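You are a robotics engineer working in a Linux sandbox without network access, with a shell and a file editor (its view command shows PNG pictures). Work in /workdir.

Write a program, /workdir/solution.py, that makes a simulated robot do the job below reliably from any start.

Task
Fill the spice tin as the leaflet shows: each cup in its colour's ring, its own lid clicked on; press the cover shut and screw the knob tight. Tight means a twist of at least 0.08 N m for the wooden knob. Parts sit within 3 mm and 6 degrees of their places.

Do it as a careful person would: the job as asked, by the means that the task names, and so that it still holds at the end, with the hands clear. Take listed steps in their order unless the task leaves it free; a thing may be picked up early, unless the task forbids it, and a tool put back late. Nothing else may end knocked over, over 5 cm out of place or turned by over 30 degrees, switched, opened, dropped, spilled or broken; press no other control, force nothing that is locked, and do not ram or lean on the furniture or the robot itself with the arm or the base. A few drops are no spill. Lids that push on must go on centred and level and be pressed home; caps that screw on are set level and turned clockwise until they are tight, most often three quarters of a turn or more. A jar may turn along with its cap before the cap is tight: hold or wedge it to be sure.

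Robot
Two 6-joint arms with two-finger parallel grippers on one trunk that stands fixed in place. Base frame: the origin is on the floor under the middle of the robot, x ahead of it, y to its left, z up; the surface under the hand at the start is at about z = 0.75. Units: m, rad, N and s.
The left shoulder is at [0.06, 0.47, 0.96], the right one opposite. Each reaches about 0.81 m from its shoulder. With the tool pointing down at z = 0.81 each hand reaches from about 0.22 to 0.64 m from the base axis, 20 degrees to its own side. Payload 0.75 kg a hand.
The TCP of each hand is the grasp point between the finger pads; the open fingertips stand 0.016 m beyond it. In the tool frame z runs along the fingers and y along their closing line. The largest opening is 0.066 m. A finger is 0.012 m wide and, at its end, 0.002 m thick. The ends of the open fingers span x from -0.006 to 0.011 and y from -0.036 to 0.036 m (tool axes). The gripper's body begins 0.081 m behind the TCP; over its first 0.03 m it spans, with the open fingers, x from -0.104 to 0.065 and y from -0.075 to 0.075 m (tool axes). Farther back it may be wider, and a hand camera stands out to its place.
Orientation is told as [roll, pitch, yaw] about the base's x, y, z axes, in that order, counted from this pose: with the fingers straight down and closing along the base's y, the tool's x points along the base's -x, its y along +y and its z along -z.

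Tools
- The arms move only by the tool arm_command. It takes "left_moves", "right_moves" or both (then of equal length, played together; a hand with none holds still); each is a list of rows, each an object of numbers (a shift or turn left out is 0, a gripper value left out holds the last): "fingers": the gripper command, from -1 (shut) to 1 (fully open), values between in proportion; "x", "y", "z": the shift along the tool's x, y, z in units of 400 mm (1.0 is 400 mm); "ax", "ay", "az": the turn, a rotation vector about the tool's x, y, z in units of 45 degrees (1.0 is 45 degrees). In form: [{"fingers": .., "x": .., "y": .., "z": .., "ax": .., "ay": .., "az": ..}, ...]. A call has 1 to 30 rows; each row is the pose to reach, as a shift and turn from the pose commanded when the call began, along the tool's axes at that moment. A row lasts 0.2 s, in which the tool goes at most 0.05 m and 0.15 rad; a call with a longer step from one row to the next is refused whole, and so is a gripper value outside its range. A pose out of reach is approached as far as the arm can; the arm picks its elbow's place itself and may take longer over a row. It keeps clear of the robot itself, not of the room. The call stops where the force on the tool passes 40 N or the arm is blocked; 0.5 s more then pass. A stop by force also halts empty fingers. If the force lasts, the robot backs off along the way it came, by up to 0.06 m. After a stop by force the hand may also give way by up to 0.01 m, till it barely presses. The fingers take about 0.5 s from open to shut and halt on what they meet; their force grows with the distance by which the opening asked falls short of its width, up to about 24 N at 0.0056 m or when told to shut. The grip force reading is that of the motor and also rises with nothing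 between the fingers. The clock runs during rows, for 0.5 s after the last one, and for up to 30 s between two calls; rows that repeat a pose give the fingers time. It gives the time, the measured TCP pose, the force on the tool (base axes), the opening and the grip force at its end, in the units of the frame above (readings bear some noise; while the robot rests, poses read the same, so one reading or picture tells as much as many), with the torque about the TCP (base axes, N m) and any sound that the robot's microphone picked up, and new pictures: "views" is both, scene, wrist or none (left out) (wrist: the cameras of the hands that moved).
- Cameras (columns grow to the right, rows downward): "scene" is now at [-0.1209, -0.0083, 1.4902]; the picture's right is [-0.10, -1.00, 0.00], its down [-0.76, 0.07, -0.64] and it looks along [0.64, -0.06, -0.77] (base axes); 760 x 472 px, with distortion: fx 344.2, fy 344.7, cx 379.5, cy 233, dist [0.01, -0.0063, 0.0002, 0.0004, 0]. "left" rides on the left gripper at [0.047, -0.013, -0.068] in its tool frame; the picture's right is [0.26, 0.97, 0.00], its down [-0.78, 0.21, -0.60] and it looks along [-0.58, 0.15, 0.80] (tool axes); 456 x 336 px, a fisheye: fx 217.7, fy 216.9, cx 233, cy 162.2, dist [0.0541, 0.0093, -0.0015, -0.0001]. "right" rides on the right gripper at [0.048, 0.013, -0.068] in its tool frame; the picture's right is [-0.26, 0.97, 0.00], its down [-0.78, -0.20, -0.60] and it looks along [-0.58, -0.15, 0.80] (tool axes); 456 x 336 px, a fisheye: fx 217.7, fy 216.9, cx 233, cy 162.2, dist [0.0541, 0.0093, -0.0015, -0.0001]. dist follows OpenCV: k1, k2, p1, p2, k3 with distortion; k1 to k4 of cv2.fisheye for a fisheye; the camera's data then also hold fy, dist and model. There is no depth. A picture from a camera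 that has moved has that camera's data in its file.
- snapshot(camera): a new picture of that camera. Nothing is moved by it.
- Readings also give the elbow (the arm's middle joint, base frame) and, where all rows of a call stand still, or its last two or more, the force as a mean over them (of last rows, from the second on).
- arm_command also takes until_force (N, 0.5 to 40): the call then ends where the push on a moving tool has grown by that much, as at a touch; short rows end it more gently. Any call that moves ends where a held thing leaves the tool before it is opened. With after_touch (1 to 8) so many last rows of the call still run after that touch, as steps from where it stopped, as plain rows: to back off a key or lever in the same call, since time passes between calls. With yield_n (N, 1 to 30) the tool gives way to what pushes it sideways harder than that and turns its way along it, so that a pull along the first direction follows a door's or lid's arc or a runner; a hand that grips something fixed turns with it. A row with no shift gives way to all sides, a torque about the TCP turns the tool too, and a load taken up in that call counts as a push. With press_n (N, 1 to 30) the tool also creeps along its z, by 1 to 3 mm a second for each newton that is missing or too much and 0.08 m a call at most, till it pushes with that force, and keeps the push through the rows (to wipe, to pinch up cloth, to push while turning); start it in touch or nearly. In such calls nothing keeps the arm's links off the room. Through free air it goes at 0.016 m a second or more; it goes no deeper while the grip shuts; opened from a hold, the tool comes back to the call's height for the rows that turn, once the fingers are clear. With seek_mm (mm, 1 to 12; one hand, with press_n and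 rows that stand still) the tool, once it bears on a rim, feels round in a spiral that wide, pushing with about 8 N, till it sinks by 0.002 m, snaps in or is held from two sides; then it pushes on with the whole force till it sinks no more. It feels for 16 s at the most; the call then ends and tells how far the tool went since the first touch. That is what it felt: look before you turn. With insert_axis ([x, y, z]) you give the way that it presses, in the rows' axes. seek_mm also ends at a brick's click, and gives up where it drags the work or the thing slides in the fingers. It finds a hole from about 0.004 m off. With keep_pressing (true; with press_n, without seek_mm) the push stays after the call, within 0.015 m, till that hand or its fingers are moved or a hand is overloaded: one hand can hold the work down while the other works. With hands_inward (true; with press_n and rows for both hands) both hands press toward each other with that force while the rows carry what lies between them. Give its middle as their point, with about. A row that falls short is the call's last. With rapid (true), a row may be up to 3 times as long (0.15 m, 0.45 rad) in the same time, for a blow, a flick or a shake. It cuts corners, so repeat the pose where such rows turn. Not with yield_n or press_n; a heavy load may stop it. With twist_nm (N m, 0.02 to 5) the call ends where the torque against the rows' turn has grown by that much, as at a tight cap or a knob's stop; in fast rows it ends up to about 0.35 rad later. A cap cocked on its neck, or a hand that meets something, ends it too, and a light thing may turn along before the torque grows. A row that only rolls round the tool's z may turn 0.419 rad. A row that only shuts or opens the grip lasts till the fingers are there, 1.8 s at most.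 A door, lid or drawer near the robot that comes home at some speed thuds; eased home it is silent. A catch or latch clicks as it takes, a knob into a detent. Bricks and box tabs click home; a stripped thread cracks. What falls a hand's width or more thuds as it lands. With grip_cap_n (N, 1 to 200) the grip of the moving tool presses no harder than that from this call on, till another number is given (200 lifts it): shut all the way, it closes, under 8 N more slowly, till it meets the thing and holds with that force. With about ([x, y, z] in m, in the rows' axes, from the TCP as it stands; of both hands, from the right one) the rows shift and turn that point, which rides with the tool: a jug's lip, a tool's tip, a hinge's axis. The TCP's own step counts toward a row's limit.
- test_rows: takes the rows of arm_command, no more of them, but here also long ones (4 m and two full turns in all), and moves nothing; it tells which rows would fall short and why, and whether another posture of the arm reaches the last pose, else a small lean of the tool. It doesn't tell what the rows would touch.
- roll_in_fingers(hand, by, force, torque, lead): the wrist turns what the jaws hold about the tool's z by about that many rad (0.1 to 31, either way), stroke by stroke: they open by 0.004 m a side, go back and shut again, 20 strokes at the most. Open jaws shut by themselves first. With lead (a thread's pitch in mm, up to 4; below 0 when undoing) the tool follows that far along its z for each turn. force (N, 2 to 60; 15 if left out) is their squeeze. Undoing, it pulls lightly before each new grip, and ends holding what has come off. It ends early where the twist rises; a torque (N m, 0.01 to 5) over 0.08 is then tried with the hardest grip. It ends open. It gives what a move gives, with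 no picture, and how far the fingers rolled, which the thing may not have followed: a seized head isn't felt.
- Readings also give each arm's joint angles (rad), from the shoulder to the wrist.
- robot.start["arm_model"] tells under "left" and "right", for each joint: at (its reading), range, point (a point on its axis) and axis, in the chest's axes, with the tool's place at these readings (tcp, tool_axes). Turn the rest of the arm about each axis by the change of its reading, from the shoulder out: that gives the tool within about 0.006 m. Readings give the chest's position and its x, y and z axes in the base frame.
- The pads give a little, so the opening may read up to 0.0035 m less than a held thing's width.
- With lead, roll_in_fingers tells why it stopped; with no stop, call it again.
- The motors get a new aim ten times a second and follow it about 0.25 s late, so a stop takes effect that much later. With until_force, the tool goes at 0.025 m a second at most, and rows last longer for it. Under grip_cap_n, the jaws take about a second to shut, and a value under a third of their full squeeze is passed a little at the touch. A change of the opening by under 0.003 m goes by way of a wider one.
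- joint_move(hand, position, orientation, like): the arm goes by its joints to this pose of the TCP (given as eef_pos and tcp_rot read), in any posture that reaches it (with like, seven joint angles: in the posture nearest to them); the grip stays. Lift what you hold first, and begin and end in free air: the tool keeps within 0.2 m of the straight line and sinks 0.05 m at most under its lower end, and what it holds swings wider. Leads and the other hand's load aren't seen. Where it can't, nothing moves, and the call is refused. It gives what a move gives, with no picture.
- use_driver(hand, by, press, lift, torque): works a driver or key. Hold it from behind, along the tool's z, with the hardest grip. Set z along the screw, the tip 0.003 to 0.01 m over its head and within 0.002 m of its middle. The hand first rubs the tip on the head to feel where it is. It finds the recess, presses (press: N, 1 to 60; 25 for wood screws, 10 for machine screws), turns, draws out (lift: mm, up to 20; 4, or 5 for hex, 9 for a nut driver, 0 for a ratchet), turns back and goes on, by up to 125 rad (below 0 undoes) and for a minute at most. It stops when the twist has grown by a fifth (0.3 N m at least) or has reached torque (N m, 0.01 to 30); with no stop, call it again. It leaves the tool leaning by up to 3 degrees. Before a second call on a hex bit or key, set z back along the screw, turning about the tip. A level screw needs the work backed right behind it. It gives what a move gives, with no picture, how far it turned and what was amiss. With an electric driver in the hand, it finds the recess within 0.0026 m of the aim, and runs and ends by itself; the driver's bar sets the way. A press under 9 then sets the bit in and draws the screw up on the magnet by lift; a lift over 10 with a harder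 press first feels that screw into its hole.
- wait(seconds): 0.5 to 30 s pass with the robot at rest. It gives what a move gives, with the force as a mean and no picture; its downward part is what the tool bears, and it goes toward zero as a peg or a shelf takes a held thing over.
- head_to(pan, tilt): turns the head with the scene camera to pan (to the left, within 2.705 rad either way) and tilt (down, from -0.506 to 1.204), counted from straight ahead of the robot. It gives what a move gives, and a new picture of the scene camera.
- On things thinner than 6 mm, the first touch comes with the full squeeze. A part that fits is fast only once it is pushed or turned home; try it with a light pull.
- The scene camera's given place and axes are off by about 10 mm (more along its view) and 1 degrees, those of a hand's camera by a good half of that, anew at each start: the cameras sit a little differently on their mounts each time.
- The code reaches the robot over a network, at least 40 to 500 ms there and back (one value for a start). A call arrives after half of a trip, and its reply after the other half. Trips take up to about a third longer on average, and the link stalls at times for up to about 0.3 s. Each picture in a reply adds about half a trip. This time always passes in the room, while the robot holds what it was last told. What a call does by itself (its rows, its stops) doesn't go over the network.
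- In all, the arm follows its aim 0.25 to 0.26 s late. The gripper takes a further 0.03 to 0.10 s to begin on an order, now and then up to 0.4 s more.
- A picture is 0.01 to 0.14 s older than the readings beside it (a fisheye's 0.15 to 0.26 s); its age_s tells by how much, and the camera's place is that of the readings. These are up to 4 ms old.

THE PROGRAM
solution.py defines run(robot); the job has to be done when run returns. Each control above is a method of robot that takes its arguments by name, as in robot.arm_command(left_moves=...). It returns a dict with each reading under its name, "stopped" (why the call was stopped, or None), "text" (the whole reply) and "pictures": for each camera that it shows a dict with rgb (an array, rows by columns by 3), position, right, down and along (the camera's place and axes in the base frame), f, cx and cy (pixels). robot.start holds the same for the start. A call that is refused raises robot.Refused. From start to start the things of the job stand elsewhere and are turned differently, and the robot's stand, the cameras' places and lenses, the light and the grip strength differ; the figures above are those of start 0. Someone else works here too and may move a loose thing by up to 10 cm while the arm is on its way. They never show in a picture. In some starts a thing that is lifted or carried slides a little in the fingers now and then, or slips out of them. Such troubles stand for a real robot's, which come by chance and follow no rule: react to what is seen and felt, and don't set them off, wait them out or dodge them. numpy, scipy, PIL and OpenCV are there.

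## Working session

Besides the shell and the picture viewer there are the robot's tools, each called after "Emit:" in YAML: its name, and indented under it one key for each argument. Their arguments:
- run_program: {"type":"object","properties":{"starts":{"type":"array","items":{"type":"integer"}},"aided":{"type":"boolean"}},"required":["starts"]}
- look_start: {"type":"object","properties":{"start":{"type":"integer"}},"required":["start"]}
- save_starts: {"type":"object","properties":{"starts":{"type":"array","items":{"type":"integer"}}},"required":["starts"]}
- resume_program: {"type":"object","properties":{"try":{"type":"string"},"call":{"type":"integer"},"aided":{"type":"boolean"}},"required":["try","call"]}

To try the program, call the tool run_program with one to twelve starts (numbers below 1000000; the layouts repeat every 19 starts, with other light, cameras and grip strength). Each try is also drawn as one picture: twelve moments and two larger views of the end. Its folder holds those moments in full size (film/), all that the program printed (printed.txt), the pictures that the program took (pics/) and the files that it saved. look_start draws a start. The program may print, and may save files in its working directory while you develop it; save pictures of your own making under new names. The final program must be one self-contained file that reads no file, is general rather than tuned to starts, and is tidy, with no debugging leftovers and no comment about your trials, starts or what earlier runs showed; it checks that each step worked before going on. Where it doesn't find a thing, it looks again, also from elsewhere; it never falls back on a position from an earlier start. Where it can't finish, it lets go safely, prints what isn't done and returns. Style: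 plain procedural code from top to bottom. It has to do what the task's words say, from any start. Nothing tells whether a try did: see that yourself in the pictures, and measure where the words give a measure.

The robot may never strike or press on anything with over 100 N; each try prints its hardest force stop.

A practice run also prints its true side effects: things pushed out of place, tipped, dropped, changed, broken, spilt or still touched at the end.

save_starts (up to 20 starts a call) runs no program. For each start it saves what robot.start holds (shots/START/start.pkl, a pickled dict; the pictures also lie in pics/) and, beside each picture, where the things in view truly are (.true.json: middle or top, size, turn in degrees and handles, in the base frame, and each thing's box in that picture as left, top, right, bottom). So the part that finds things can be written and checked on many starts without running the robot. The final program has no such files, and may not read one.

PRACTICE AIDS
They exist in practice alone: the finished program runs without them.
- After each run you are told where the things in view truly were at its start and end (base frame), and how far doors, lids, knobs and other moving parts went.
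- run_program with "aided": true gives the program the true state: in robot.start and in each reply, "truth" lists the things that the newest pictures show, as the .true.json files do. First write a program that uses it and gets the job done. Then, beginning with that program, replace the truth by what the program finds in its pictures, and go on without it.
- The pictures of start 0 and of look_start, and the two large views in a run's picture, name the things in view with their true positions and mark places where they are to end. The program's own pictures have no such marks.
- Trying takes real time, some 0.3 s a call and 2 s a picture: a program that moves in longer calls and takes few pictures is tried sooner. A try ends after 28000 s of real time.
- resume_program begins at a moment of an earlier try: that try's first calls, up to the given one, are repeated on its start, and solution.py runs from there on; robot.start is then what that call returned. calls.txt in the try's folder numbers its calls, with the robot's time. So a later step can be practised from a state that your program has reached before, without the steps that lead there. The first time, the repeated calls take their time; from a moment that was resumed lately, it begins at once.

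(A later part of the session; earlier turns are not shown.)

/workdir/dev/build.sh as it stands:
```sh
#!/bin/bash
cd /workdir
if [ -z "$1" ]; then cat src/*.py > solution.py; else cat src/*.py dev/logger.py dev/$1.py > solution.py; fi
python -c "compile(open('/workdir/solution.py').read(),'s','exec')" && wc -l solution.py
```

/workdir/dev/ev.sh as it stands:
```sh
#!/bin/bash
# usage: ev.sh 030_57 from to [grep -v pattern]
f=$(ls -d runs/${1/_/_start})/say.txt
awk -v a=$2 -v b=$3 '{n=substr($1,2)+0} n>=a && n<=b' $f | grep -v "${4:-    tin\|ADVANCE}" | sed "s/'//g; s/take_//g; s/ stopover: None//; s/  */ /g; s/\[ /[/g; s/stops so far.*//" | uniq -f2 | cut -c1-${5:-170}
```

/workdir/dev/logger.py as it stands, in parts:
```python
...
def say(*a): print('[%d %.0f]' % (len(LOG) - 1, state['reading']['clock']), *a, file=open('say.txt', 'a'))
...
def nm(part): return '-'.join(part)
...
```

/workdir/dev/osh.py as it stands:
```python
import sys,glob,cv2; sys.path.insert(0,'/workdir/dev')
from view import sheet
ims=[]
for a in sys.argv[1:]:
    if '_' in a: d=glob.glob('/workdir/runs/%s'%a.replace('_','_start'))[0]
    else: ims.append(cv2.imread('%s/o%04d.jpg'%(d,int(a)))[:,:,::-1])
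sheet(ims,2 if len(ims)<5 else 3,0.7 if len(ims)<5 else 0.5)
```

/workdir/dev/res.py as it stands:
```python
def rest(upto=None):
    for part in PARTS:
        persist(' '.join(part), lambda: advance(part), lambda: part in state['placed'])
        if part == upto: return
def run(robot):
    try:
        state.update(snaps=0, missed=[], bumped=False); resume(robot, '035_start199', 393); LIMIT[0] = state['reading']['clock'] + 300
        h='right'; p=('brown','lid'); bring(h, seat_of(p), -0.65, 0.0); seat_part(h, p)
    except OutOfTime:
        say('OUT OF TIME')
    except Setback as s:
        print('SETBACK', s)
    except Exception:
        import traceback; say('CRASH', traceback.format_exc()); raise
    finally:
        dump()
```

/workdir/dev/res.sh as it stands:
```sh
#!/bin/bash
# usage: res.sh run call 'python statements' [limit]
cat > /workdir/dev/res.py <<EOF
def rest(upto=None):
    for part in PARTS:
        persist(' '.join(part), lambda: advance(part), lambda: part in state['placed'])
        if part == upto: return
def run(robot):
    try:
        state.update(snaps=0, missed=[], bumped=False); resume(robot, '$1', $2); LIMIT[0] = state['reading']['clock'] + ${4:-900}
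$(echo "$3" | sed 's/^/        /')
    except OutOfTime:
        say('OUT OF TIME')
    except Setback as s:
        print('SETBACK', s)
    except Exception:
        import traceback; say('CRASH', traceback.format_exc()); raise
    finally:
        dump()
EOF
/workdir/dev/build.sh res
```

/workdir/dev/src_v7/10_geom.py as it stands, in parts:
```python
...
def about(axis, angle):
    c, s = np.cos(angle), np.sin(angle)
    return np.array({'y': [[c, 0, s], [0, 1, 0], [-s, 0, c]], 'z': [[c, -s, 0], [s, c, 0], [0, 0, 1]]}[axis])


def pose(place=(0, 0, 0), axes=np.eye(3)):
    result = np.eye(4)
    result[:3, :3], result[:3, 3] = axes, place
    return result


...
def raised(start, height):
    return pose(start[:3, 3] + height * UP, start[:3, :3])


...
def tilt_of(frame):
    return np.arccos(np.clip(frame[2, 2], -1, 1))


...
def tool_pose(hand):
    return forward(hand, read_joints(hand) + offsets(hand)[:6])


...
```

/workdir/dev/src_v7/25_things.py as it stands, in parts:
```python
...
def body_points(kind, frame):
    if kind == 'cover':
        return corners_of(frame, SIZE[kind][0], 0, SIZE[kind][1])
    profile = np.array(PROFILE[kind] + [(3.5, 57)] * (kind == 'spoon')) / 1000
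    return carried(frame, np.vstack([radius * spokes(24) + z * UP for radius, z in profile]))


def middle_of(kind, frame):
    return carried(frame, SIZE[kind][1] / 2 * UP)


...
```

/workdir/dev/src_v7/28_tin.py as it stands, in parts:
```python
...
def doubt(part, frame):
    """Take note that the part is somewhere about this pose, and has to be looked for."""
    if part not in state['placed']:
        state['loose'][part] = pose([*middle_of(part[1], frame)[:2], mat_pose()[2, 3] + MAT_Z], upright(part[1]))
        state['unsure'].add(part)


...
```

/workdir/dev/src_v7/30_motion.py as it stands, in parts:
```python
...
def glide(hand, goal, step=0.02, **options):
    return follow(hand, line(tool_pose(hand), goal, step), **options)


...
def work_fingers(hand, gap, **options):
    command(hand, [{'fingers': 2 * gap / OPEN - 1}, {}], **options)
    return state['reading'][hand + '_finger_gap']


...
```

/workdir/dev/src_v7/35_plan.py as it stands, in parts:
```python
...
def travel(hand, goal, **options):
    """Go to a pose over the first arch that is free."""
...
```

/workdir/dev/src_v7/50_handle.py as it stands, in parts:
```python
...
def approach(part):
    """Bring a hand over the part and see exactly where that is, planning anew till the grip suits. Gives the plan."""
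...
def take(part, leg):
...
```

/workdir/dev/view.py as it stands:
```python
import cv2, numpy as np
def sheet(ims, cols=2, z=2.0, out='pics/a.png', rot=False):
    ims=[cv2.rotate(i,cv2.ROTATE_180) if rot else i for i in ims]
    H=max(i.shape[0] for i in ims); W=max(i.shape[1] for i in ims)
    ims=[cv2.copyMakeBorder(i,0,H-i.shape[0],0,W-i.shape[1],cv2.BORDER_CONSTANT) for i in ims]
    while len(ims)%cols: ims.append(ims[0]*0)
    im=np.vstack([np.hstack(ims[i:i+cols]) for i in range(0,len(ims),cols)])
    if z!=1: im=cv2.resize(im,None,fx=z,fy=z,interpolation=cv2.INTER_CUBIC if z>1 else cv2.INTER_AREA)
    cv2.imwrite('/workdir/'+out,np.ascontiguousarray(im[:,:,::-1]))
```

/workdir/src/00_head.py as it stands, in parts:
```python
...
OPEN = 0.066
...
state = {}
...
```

```bash
cd /workdir; cat src/20_vision.py src/28_tin.py
```

```text
# ---------------------------------------------------------------- cameras

def make_view(picture, frame, hand=None, q=None, gap=None):
    return dict(image=picture['rgb'].astype(np.float32), frame=frame, hand=hand, q=q, gap=gap, dist=picture['dist'],
                focal=np.array([picture['f'], picture['fy']]), middle=np.array([picture['cx'], picture['cy']]),
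                fisheye=picture['model'] == 'fisheye')


def given_frame(picture):
    axes = np.column_stack([picture['right'], picture['down'], picture['along']])
    return pose(picture['position'], Rotation.from_matrix(axes).as_matrix())


def project(view, points):
    local, k = (points - view['frame'][:3, 3]) @ view['frame'][:3, :3], view['dist']
    if view['fisheye']:
        across = np.hypot(local[..., 0], local[..., 1]) + 1e-12
        angle = np.minimum(np.arctan2(across, local[..., 2]), 1.5)
        a2 = angle ** 2
        flat = local[..., :2] * (angle * (1 + a2 * (k[0] + a2 * (k[1] + a2 * (k[2] + a2 * k[3])))) / across)[..., None]
    else:
        x, y = np.moveaxis(local[..., :2] / np.maximum(local[..., 2:], 1e-3), -1, 0)
        r2 = np.minimum(x * x + y * y, 3)
        grow = 1 + r2 * (k[0] + r2 * (k[1] + r2 * k[4]))
        flat = np.stack([x * grow + 2 * k[2] * x * y + k[3] * (r2 + 2 * x * x),
                         y * grow + 2 * k[3] * x * y + k[2] * (r2 + 2 * y * y)], -1)
    return flat * view['focal'] + view['middle']


def sample(image, pixels):
    flat = pixels.reshape(-1, 2).astype(np.float32)
    padded = np.concatenate([flat, np.zeros((2000 - len(flat) % 2000, 2), np.float32)]).reshape(-1, 2000, 2)
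    values = cv2.remap(image, padded, None, cv2.INTER_LINEAR).reshape((-1,) + image.shape[2:])
    return values[:len(flat)].reshape(pixels.shape[:-1] + image.shape[2:])


def finger_slices(gap, count):
    """The corners of each finger's cross-sections, in the tool frame: finger, slice, corner, xyz."""
    z = np.linspace(FINGER[0, 0], FINGER[-1, 0], count)
    back, front, inner, outer = (np.interp(-z, -FINGER[:, 0], FINGER[:, i]) for i in range(1, 5))
    one = np.stack([np.stack([x, gap / 2 + y, z], -1)
                    for x, y in ((back, inner), (front, inner), (front, outer), (back, outer))], 1)
    return np.stack([one, one * [1, -1, 1]])


def clear_pixels(view):
    """1 where the picture shows the room, 0 at its border and behind the hand's own fingers."""
    if 'clear' not in view:
        height, width = view['image'].shape[:2]
        clear = np.zeros((height, width), np.uint8)
        if view['fisheye']:
            cv2.circle(clear, (width // 2, height // 2), width // 2 + 8, 1, -1)
            own = dict(view, frame=mount_pose(view['hand']))
            for finger in project(own, finger_slices(view['gap'], 24)).round().astype(np.int32):
                for near, far in zip(finger, finger[1:]):
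                    cv2.fillConvexPoly(clear, cv2.convexHull(np.vstack([near, far])), 0)
        else:
            clear[:] = 1
        view['clear'] = cv2.erode(clear, np.ones((7, 7)), borderValue=0).astype(np.float32)
    return view['clear']


# ---------------------------------------------------------------- outlines of things
# An outline has a row for each point: place, direction of the edge, direction away from the thing, the thing's tint.

def tint_of(colour):
    """The way in RGB in which a thing of this colour differs from its surroundings."""
    if colour == 'black':
        return -unit(np.ones(3))
    return unit(PAINT[colour] - np.mean(PAINT[colour])) if colour else np.zeros(3)


def spokes(count):
    angles = (np.arange(count) + 0.5) * 2 * np.pi / count
    return np.stack([np.cos(angles), np.sin(angles), 0 * angles], -1)


def outline_rows(points, along, outward, colour=None):
    return np.hstack(np.broadcast_arrays(points, along, outward, tint_of(colour)))


def circle(radius, z, colour=None, centre=(0, 0, 0), count=None):
    out = spokes(count or int(np.clip(radius * 2400, 20, 150)))
    return outline_rows(centre + radius * out + z * UP, np.cross(UP, out), out, colour)


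def flanks(bottom, top, eye, colour=None, count=8):
    """The two lines that bound a cone between the circles bottom and top, each given as (radius, z)."""
    (r0, z0), (r1, z1) = bottom, top
    cosine = (r0 + (r1 - r0) * (eye[2] - z0) / (z1 - z0)) / (np.hypot(*eye[:2]) + 1e-9)
    rows = [np.zeros((0, 12))]
    for side in (-1, 1) if abs(cosine) < 0.95 else ():
        out = about('z', np.arctan2(eye[1], eye[0]) + side * np.arccos(cosine))[:, 0]
        start, along = r0 * out + z0 * UP, (r1 - r0) * out + (z1 - z0) * UP
        rows.append(outline_rows(start + (np.arange(count)[:, None] + 0.5) / count * along, unit(along), out, colour))
    return np.vstack(rows)


def lathe(profile, eye, colour=None, creases=()):
    """The outline of a turned body with this profile of (radius, z) from its foot up, and the creases named."""
    profile = np.array(profile)
    faces = unit(np.diff(np.vstack([profile[:1] * [0, 1], profile, profile[-1:] * [0, 1]]), axis=0)[:, ::-1] * [1, -1])
    parts = [flanks(a, b, eye, colour, int(np.clip(600 * (b[1] - a[1]), 2, 10)))
             for a, b in zip(profile, profile[1:]) if b[1] > a[1]]
    for i, (radius, z) in enumerate(profile):
        rows = circle(radius, z, colour)
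        normals = [rows[:, 6:9] * face[0] + UP * face[1] for face in faces[i:i + 2]]
        lower, upper = (((eye - rows[:, :3]) * normal).sum(1) > 0 for normal in normals)
        rows[:, 6:9] = sum(normals)
        rows[lower & upper, 9:] = 0
        parts.append(rows[(lower != upper) | lower & (i in creases)])
    rows = np.vstack(parts)
    rays = rows[:, None, :3] + np.geomspace(0.0005, 0.04, 20)[:, None] * unit(eye - rows[:, :3])[:, None]
    body = np.interp(rays[..., 2], profile[:, 1], profile[:, 0], 0, 0)
    return rows[(np.hypot(rays[..., 0], rays[..., 1]) > body - 0.0002).all(1)]


def blocked(points, eye, frame, radius, z0, z1):
    """Which points does a cylinder hide from the eye?"""
    back = np.linalg.inv(frame)
    points, eye = carried(back, points), carried(back, eye)
    ray = eye - points
    ends = (np.array([[z0], [z1]]) - points[:, 2]) / (ray[:, 2] + 1e-12)
    first, last = np.maximum(ends.min(0), 0), np.minimum(ends.max(0), 1)
    nearest = np.clip(-(points * ray)[:, :2].sum(1) / ((ray[:, :2] ** 2).sum(1) + 1e-12), first, last)
    return (first < last) & (np.linalg.norm(points[:, :2] + nearest[:, None] * ray[:, :2], axis=1) < radius)


def behind_tin_wall(points, eye, tin):
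    back = np.linalg.inv(tin)
    points, eye = carried(back, points), carried(back, eye)
    at_rim = points + (eye - points) * ((RIM_Z - points[:, 2]) / (eye[2] - points[:, 2]))[:, None]
    inside = np.hypot(*points[:, :2].T) < TIN_INNER + 0.001
    covered = np.hypot(*at_rim[:, :2].T) > TIN_INNER - 0.001
    return (points[:, 2] < RIM_Z - 0.002) & np.where(inside, covered, blocked(points, eye, np.eye(4), TIN_OUTER, -1, RIM_Z))


def visible_outline(view, shape, frame, hidden):
    eye = view['frame'][:3, 3]
    rows = shape(carried(np.linalg.inv(frame), eye))
    points = carried(frame, rows[:, :3])
    return rows[(sample(clear_pixels(view), project(view, points)) > 0.99) & ~hidden(points, eye)]


def moved_outline(shape, frame, eye):
    """The outline of a thing that has this pose."""
    rows = shape(carried(np.linalg.inv(frame), eye))
    return np.hstack([carried(frame, rows[:, :3]), rows[:, 3:6] @ frame[:3, :3].T, rows[:, 6:9] @ frame[:3, :3].T, rows[:, 9:]])


def drawn(view, rows, frame):
    """The outline's pixels, and there its outward normals in the picture."""
    points = carried(frame, rows[:, :3])
    pixels = project(view, points)
    along, outward = (project(view, points + 1e-4 * rows[:, i:i + 3] @ frame[:3, :3].T) - pixels for i in (3, 6))
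    normals = unit(along[:, ::-1] * [1, -1])
    return pixels, normals * np.where((normals * outward).sum(1) < 0, -1, 1)[:, None]


# ---------------------------------------------------------------- fitting outlines to a picture

def edge_worth(gradient, tints):
    """From 0 to 1: how much a colour gradient across the outline looks like the thing's edge."""
    size = np.linalg.norm(gradient, axis=-1)
    agreement = -(gradient * tints).sum(-1) / (size + 1)
    return size / (size + 10) * np.where(tints.any(-1), np.clip(0.6 + 2 * agreement, 0.15, 1), 0.8)


def find_edges(view, pixels, normals, tints, reach):
    """For each outline point, how far along its normal the likeliest edge lies, and that edge's worth."""
    steps = np.arange(-reach - 2.5, reach + 2.6, 0.5)
    line = pixels[:, None] + steps[None, :, None] * normals[:, None]
    sideways = (normals[:, ::-1] * [1, -1])[:, None]
    profile = sum(sample(view['image'], line + k * sideways) for k in (-1, 0, 1)) / 3
    gradient = 2 * gaussian_filter1d(profile, 1.2, axis=1, order=1)
    size = np.linalg.norm(gradient, axis=-1)
    before, after = np.roll(size, 1, 1), np.roll(size, -1, 1)
    worth = edge_worth(gradient, tints[:, None]) * (size >= before) * (size > after) * (np.abs(steps) <= reach)
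    best = np.arange(len(pixels)), (worth ** 2 * np.exp(-(steps / reach) ** 2)).argmax(1)
    fraction = 0.5 * (before[best] - after[best]) / np.minimum(before[best] - 2 * size[best] + after[best], -1e-6)
    return steps[best[1]] + 0.5 * np.clip(fraction, -1, 1), worth[best]


def fit_outline(view, shape, expected, prior, hidden, start=None, reaches=(4, 3, 2, 1.5)):
    """The pose near the expected one in which the outline lies on the picture's edges.

    Returns it with its covariance, the share of the outline that lies on an edge, and the number of such points."""
    weight = np.linalg.inv(prior)
    change = np.zeros(6) if start is None else change_between(expected, start)
    for reach in reaches:
        frame = nudge(expected, change)
        rows = visible_outline(view, shape, frame, hidden)
        if len(rows) < 6:
            return expected, prior, 0.0, 0
        pixels, normals = drawn(view, rows, frame)
        distance, worth = find_edges(view, pixels, normals, rows[:, 9:], reach)
        slope = np.column_stack([((project(view, carried(nudge(frame, 1e-5 * e), rows[:, :3])) - pixels)
                                  * normals).sum(1) / 1e-5 for e in np.eye(6)])
        step = np.zeros(6)
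        for softness in np.linspace(0.6, 0.25, 6) * reach:
            trust = worth ** 2 / (1 + ((distance - slope @ step) / softness) ** 2) ** 2 / EDGE_NOISE ** 2
            information = slope.T @ (slope * trust[:, None]) + weight
            step = np.linalg.solve(information, slope.T @ (trust * distance) - weight @ change)
        change = change + step
    on_edge = (np.abs(distance - slope @ step) < 0.8) & (worth > 0.2)
    return nudge(expected, change), np.linalg.inv(information), on_edge.mean(), int(on_edge.sum())


def outline_scores(view, rows, frame, shifts, blur, like=None):
    """For each shift, how well the outline runs along edges and, given a likeness picture, round its own colour."""
    if blur not in view:
        smooth = 150 * np.log(cv2.GaussianBlur(view['image'], (0, 0), blur) + 20) * (0.5 + blur) / 8
        view[blur] = cv2.Sobel(smooth, -1, 1, 0), cv2.Sobel(smooth, -1, 0, 1)
    rows = rows[::1 + len(rows) // 90]
    normals = drawn(view, rows, frame)[1]
    pixels = project(view, carried(frame, rows[:, :3]) + shifts[:, None])
    rightward, downward = (sample(slope, pixels) for slope in view[blur])
    gradient = rightward * normals[:, :1] + downward * normals[:, 1:]
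    clear = sample(clear_pixels(view), pixels)
    worth = edge_worth(gradient, rows[:, 9:]) * ((gradient ** 2).sum(-1) / ((rightward ** 2 + downward ** 2).sum(-1) + 1)) ** 2
    if like is not None:
        inside, outside = (sample(like, pixels + side * (1 + blur) * normals) for side in (-1, 1))
        worth *= np.where(rows[:, 9:].any(1), np.sqrt(inside) * (1 - 0.6 * outside), np.sqrt(inside.mean(1))[:, None])
    return (worth * clear).sum(1) / (0.8 * clear.sum(1) + 0.2 * len(rows))


def search_outline(view, shape, frames, shifts, hidden, blur, like=None):
    """Of these poses, each tried with all these shifts, the one whose outline fits best."""
    best = (-np.inf, frames[0])
    for frame in frames:
        rows = visible_outline(view, shape, frame, hidden)
        if len(rows) >= 6:
            score = outline_scores(view, rows, frame, shifts, blur, like)
            if score.max() > best[0]:
                best = (score.max(), pose(frame[:3, 3] + shifts[score.argmax()], frame[:3, :3]))
    return best[1]


def grid(*reaches, step):
    """Shifts along x, y and z, each out to its reach either way."""
    ticks = [np.arange(-round(reach / step), round(reach / step) + 1) * step for reach in reaches]
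    return np.stack(np.meshgrid(*ticks, indexing='ij'), -1).reshape(-1, 3)


def nothing_hidden(points, eye):
    return np.zeros(len(points), bool)


def finger_outline(gap):
    rows = []
    for side in (np.array([1, 1, 1]), np.array([1, -1, 1])):
        for start, end, outward, count in FINGER_EDGES:
            points = np.linspace(start, end, count) + [0, gap / 2, 0]
            rows.append(outline_rows(points * side, unit(np.subtract(end, start) * side), outward * side, 'black'))
    return np.vstack(rows)


def calibrate_on_fingers(views):
    """Learn where the camera sits on its hand from the open fingers, which alone stay sharp in the mean of its pictures."""
    hand, rows = views[0]['hand'], finger_outline(views[0]['gap'])
    image = np.mean([view['image'] for view in views], axis=0)
    own = dict(views[0], image=image, frame=mount_pose(hand), clear=np.ones(image.shape[:2], np.float32))
    slope = slopes(lambda calib: own['frame'] @ np.linalg.inv(mount_pose(hand, calib)), state['calib'])
    prior = slope @ state['spread'] @ slope.T + np.diag([0.0001] * 3 + [0.002] * 3) ** 2
    shifts, fits = grid(0.024, 0.018, 0.032, step=0.002), []
    scores = outline_scores(own, rows, np.eye(4), shifts, 1.5)
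    for _ in range(12):
        shift = shifts[scores.argmax()]
        scores[np.linalg.norm(shifts - shift, axis=1) < 0.004] = 0
        fits.append(fit_outline(own, lambda eye: rows, np.eye(4), prior, nothing_hidden, pose(shift), (4, 3, 3, 2, 1.5)))
    seen, posterior, share, _ = max(fits, key=lambda fit: fit[3])
    if share < 0.7:
        raise Setback(f'the {hand} camera does not make out its own fingers')
    learn(slope, prior, change_between(np.eye(4), seen), posterior)


def ring_centre(colour):
    return np.zeros(3) if colour == 'black' else RING_PITCH * about('z', np.radians(RING_BEARING[colour]))[:, 0]


def rings_outline(eye):
    return np.vstack([circle(RING_RADIUS, 0, colour, ring_centre(colour), 60) for colour in COLOURS])


def search_rings(view, tin, reach, yaws):
    """The tin's pose within reach of this one in which its rings lie best on bands of their colours."""
    step, margin = 0.002, 0.1
    ticks = np.arange(-round((reach + margin) / step), round((reach + margin) / step) + 1) * step
    plane = np.stack(np.meshgrid(ticks, ticks, [0], indexing='ij'), -1)[:, :, 0]
    top = sample(view['image'], project(view, plane + tin[:3, 3]))
    chroma = top - top.mean(-1, keepdims=True)
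    strength = np.linalg.norm(chroma, axis=-1)
    likeness = {colour: (np.clip(chroma @ tint_of(colour) / (strength + 1), 0, 1) ** 12
                         * np.minimum(strength / 45, 1)).astype(np.float32) for colour in RING_BEARING}
    border, best = round(reach / step), (-np.inf, tin)
    patch = plane[border:len(plane) - border, border:len(plane) - border]
    for yaw in yaws:
        score = 0
        for colour, like in likeness.items():
            radius = np.linalg.norm(patch - about('z', yaw) @ ring_centre(colour), axis=-1)
            band, hole = np.exp(-((radius - 0.0285) / 0.003) ** 2), radius < 0.022
            kernel = (band / band.sum() - hole / hole.sum()).astype(np.float32)
            score = score + np.sqrt(np.maximum(cv2.matchTemplate(like, kernel, cv2.TM_CCORR), 0))
        if score.max() > best[0]:
            shift = (np.array(np.unravel_index(score.argmax(), score.shape)) - border) * step
            best = (score.max(), pose(tin[:3, 3] + [*shift, 0], about('z', yaw)))
    return best[1]


def where(part):
    return tin_pose() @ state['placed'][part] if part in state['placed'] else state['loose'].get(part)


def known_things(but=None):
    return {thing: where(thing) for thing in (*state['loose'], *state['placed']) if thing != but}


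def doubt(part, frame):
    """Take note that the part is somewhere about this pose, and has to be looked for."""
    if part not in state['placed']:
        state['loose'][part] = pose([*middle_of(part[1], frame)[:2], mat_pose()[2, 3] + MAT_Z], upright(part[1]))
        state['unsure'].add(part)


def hidden_behind(things, points, eye):
    result = np.zeros(len(points), bool)
    for (_, kind), frame in things.items():
        result |= blocked(points, eye, frame, SIZE[kind][0] + 0.001, 0, SIZE[kind][1] + 0.001)
    return result


def hidden_by(things):
    """The test for points that the tin's wall, the robot's platform or one of these things hides."""
    def hidden(points, eye):
        at_platform = points + (eye - points) * ((PLATFORM_TOP - points[:, 2]) / (eye[2] - points[:, 2]))[:, None]
        return (behind_tin_wall(points, eye, tin_pose()) | (at_platform[:, 0] < PLATFORM_EDGE + 0.003)
                | hidden_behind(things, points, eye))
    return hidden


def mat_colour(view):
    points = carried(tin_pose(), np.vstack([radius * spokes(60) + MAT_Z * UP for radius in (0.13, 0.15)]))
    pixels = project(view, points[~behind_tin_wall(points, view['frame'][:3, 3], tin_pose())])
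    return np.percentile(sample(view['image'], pixels)[sample(clear_pixels(view), pixels) > 0.99], 70, axis=0)


def tin_outline(eye):
    """The outline of the tin with what has been put in or on it."""
    placed = state['placed']
    if COVER in placed:
        return moved_outline(shape_of(COVER), placed[COVER], eye)
    outlines = {part: moved_outline(shape_of(part), frame, eye)[::2] for part, frame in placed.items() if part[0] in COLOURS}
    outlines['rings'] = rings_outline(eye)
    outlines['rim'] = np.vstack([circle(radius, RIM_Z, count=70) for radius in (TIN_INNER, TIN_OUTER)])
    return np.vstack([rows[~hidden_behind({part: at for part, at in placed.items() if part != own}, rows[:, :3], eye)]
                      for own, rows in outlines.items()])


def tin_may_have_slid(distance):
    state['spread'][24:, 24:] += np.diag([distance, distance, 0, 5 * distance]) ** 2


def calibrate_on_tin(view, in_front=None, start=None):
    """Learn from the tin in a hand's picture, and set the picture's camera as that tells."""
    hand, tin, hidden = view['hand'], tin_pose(), hidden_by({**state['loose'], **(in_front or {})})
    slope = slopes(lambda calib: view['frame'] @ np.linalg.inv(camera_pose(hand, view['q'], calib)) @ tin_pose(calib),
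                   state['calib'])
    prior = slope @ state['spread'] @ slope.T + np.diag([0.0006] * 3 + [0.002] * 3) ** 2
    seen, posterior, share, count = fit_outline(view, tin_outline, tin, prior, hidden, start)
    if share < 0.5 or count < 25:
        return False
    learn(slope, prior, change_between(tin, seen), posterior)
    view['frame'] = tin_pose() @ np.linalg.inv(seen) @ view['frame']
    return True


def tie_view(view, in_front=None):
    """Calibrate on the tin; if it does not fit where it was, search for it round there."""
    if calibrate_on_tin(view, in_front):
        return True
    hidden = hidden_by({**state['loose'], **(in_front or {})})
    if len(visible_outline(view, tin_outline, tin_pose(), hidden)) < 70:
        return False
    for reach, step, blur, enough in ((0.02, 0.001, 1.2, 0.54), (0.12, 0.003, 2.0, 0.62)):
        start = search_outline(view, tin_outline, [tin_pose()], grid(reach, reach, 0, step=step), nothing_hidden, blur)
        before = dict(state)
        move_tin(start)
        seen, _, share, count = fit_outline(view, tin_outline, start, np.diag([0.003, 0.003, 0.001, 0.005, 0.005, 0.05]) ** 2, hidden)
        if share > enough and count > 45:
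            move_tin(pose([*seen[:2, 3], start[2, 3]], seen[:3, :3]))
            tin_may_have_slid(0.003)
            return calibrate_on_tin(view, in_front)
        state.update(before)
    return False
```

```bash
cd /workdir; cat >> dev/logger.py <<'EOF'
def topple(part, place, tilt=0.5, height=0.02, spin=0.0):
    leg = approach(part); hand = leg['hand']; take(part, leg)
    tool = tool_pose(hand); axes = about('z', spin) @ tool[:3, :3] @ about('y', tilt)
    goal = pose([0, 0, 0], axes); goal[:3, 3] = np.array(place) - middle_of(part[1], goal @ state['held'])
    goal = raised(goal, place[2] + height - body_points(part[1], goal @ state['held'])[:, 2].min())
    travel(hand, raised(goal, 0.07)); glide(hand, goal)
    frame = tool_pose(hand) @ state['held']; state['holding'].pop(hand); work_fingers(hand, OPEN); doubt(part, frame)
    glide(hand, raised(tool_pose(hand), 0.07)); say('TOPPLED', nm(part), 'tilt', tilt_of(frame))
EOF
grep -n "MAP\|ADVANCE" runs/038_start393/say.txt | head -12 | cut -c1-400; grep -n "MAP\|ADVANCE" runs/038_start380/say.txt | head -5 | cut -c1-200;  sed -n 30,40p runs/038_start393/calls.txt | cut -c1-100
```

```text
32:[32 80]  MAP brass-pestle [121. 167.] | brass-spoon [122. 347.] | black-cup [ 42. 260.] | yellow-cup [ 41. 156.] | brown-cup [-121.  381.] | red-cup [-119.  169.] | green-cup [106. 275.] | blue-cup [ 42. 348.] | orange-cup [-27. 192.] | black-lid [127. 439.] | yellow-lid [ -51. -408.] | brown-lid [-78. 273.] | red-lid [ -98. -295.] | green-lid [ -18. -216.] | blue-lid [-41. 384.] | orange-lid [
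33:[32 80] ADVANCE brass-pestle
52:[55 142] ADVANCE brass-spoon
75:[82 187] ADVANCE black-cup
112:[120 248] ADVANCE yellow-cup
156:[166 325] ADVANCE brown-cup
194:[204 380] ADVANCE red-cup
220:[230 424] ADVANCE green-cup
242:[252 464] ADVANCE blue-cup
264:[275 501] ADVANCE orange-cup
289:[303 546] ADVANCE black-lid
313:[326 589] ADVANCE yellow-lid
32:[32 70]  MAP brass-pestle [121. 168.] | brass-spoon [122. 348.] | black-cup [ 13. 240.] | yellow-cup [ 41. 168.] | brown-cup [158. 403.] | red-cup [-119.  168.] | green-cup [ 18. 440.] | blue-cup [
33:[32 70] ADVANCE brass-pestle
46:[46 112] ADVANCE brass-pestle
69:[71 147] ADVANCE brass-spoon
90:[94 186] ADVANCE black-cup
30 77.2 s snapshot
31 80.3 s arm_command
32 80.7 s snapshot
33 108.7 s arm_command
34 109.9 s arm_command
35 110.3 s snapshot
36 112.1 s arm_command
37 113.8 s arm_command
38 115.3 s arm_command
39 117.2 s arm_command
40 117.6 s snapshot
```

```bash
cd /workdir; dev/res.sh 038_start393 32 "topple(PESTLE, [0.47, 0.08, 0.758], 0.5, 0.015)
rest(PESTLE)
topple(('black','cup'), [0.33, 0.09, 0.758], 0.9, 0.01)
for p in [SPOON, ('black','cup')]: persist(' '.join(p), lambda: advance(p), lambda: p in state['placed'])" 1200
```

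```text
2059 solution.py
```

Emit:
resume_program:
  try: "038_start393"
  call: 32

```text
start 393: the program ran to its end; ended at 232 s after 62 calls; force stops 0; side effects: none; picture: runs/039_start393/film.png
truly, at the start (base frame, m): green spice cup middle [0.503, 0.269, 0.779], turned -88.0 degrees; brown spice cup middle [0.274, 0.371, 0.779], turned 166.0 degrees; yellow spice cup middle [0.442, 0.148, 0.779], turned -120.0 degrees; red spice cup middle [0.28, 0.16, 0.779], turned -90.0 degrees; blue spice cup middle [0.44, 0.34, 0.779], turned -90.0 degrees; orange spice cup middle [0.371, 0.18, 0.779], turned 90.0 degrees; black spice cup middle [0.44, 0.25, 0.779], turned -90.0 degrees; brass spice spoon middle [0.52, 0.34, 0.786], turned -90.0 degrees; brass pestle middle [0.52, 0.16, 0.787], turned -90.0 degrees; green cup lid middle [0.384, -0.225, 0.764], turned 38.0 degrees; brown cup lid middle [0.32, 0.261, 0.764], turned 30.0 degrees; yellow cup lid middle [0.352, -0.419, 0.764], turned 141.0 degrees; red cup lid middle [0.302, -0.307, 0.764], turned -99.0 degrees; blue cup lid middle [0.357, 0.374, 0.764], turned -118.0 degrees; orange cup lid middle [0.265, -0.17, 0.764], turned 135.0 degrees; black cup lid middle [0.52, 0.429, 0.761], turned -94.0 degrees
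truly, at the end (base frame, m): green spice cup middle [0.503, 0.269, 0.779], turned -88.0 degrees; brown spice cup middle [0.274, 0.371, 0.779], turned 166.0 degrees; yellow spice cup middle [0.438, 0.16, 0.779], turned -114.0 degrees; red spice cup middle [0.28, 0.16, 0.779], turned -90.0 degrees; blue spice cup middle [0.44, 0.34, 0.779], turned -90.0 degrees; orange spice cup middle [0.371, 0.18, 0.779], turned 90.0 degrees; black spice cup middle [0.44, 0.25, 0.779], turned -90.0 degrees; brass spice spoon middle [0.52, 0.34, 0.786], turned -90.0 degrees; brass pestle middle [0.464, 0.108, 0.765], turned -153.0 degrees; green cup lid middle [0.384, -0.225, 0.764], turned 38.0 degrees; brown cup lid middle [0.32, 0.261, 0.764], turned 30.0 degrees; yellow cup lid middle [0.352, -0.419, 0.764], turned 141.0 degrees; red cup lid middle [0.302, -0.307, 0.764], turned -99.0 degrees; blue cup lid middle [0.357, 0.374, 0.764], turned -118.0 degrees; orange cup lid middle [0.265, -0.17, 0.764], turned 135.0 degrees; black cup lid middle [0.52, 0.429, 0.761], turned -94.0 degrees
brass pestle: no hand can reach it
brass pestle: no hand can reach it
brass pestle: no hand can reach it
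brass pestle: no hand can reach it
brass pestle: no hand can reach it
brass pestle: no hand can reach it
brass pestle: no hand can reach it
brass pestle: no hand can reach it
brass pestle: no hand can reach it
brass pestle: no hand can reach it
brass pestle: no hand can reach it
brass pestle: no hand can reach it
SETBACK gave up on the brass pestle
```

```bash
cd /workdir; dev/ev.sh 039_393 32 70 "    tin\|PRINT\|ADVANCE" 200; ls runs/039_start393/o*.jpg | tail -3; python dev/osh.py 039_393 $(ls runs/039_start393/o*.jpg | tail -2 | sed 's/.*o0*//; s/.jpg//')
```

```text
[32 80] PLAN brass-pestle {hand: left, lean: 0.0, cost: 0.12, yaw: -2.75, leave_yaw: -1.05,}
[34 90] travel left [0.523 0.155 0.871] room 40.9 err [-1.3 -1.2 0.9 2.1 1. -3.1]
[35 90] locate brass-pestle True 0.86 0.73 0.86 moved [1.1 1.2 0. ] tilt [1. -1.]
[38 95] grasped brass-pestle tool [524. 157.7 819.7] F [3.88, -2.91, 4.35] T [0.11, 0.03, -0.08] gap 13.0
[40 97] in hand brass-pestle KEPT 0.92/0.92 57 slid [1.1 1.4 -1.4 -28.9 9.1 -0.4] near [1.1 1.4 -1.7 -28.7 5. -0.3] gap 13.0
[40 97] held seat [164.1 95.2 71.8] tilt [-3.6 21.6]
[41 102] travel left [0.454 0.074 0.898] room -3.8 err [-0.7 1.4 1.2 -5.4 2.4 5.3]
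[44 108] TOPPLED brass-pestle tilt 0.5085857229384309
[45 113] travel left [0.45 0.091 0.882] room 43.0 err [-1.4 -0.2 3. 3.7 4.2 -5.2]
[47 118] travel left [0.449 0.066 0.882] room 45.2 err [3.7 -0.5 4. -8.9 -9. 3.2]
[49 124] travel left [0.47 0.106 0.882] room 44.1 err [-0.4 -4.5 4.5 -12. -7.4 -4.6]
[50 124] guesses 0.04 16 [0.47 0.104] 1.6 [0.47 0.104] 1.6 [0.474 0.108] 1.6 [0.47 0.108] 1.6 [0.47 0.104] 0.0
[50 124] EXAMINED brass-pestle [0.475 0.078 0.787] True 0.70 [0.481 0.082 0.764] tilt 1.55
runs/039_start393/o0035.jpg
runs/039_start393/o0040.jpg
runs/039_start393/o0050.jpg
```

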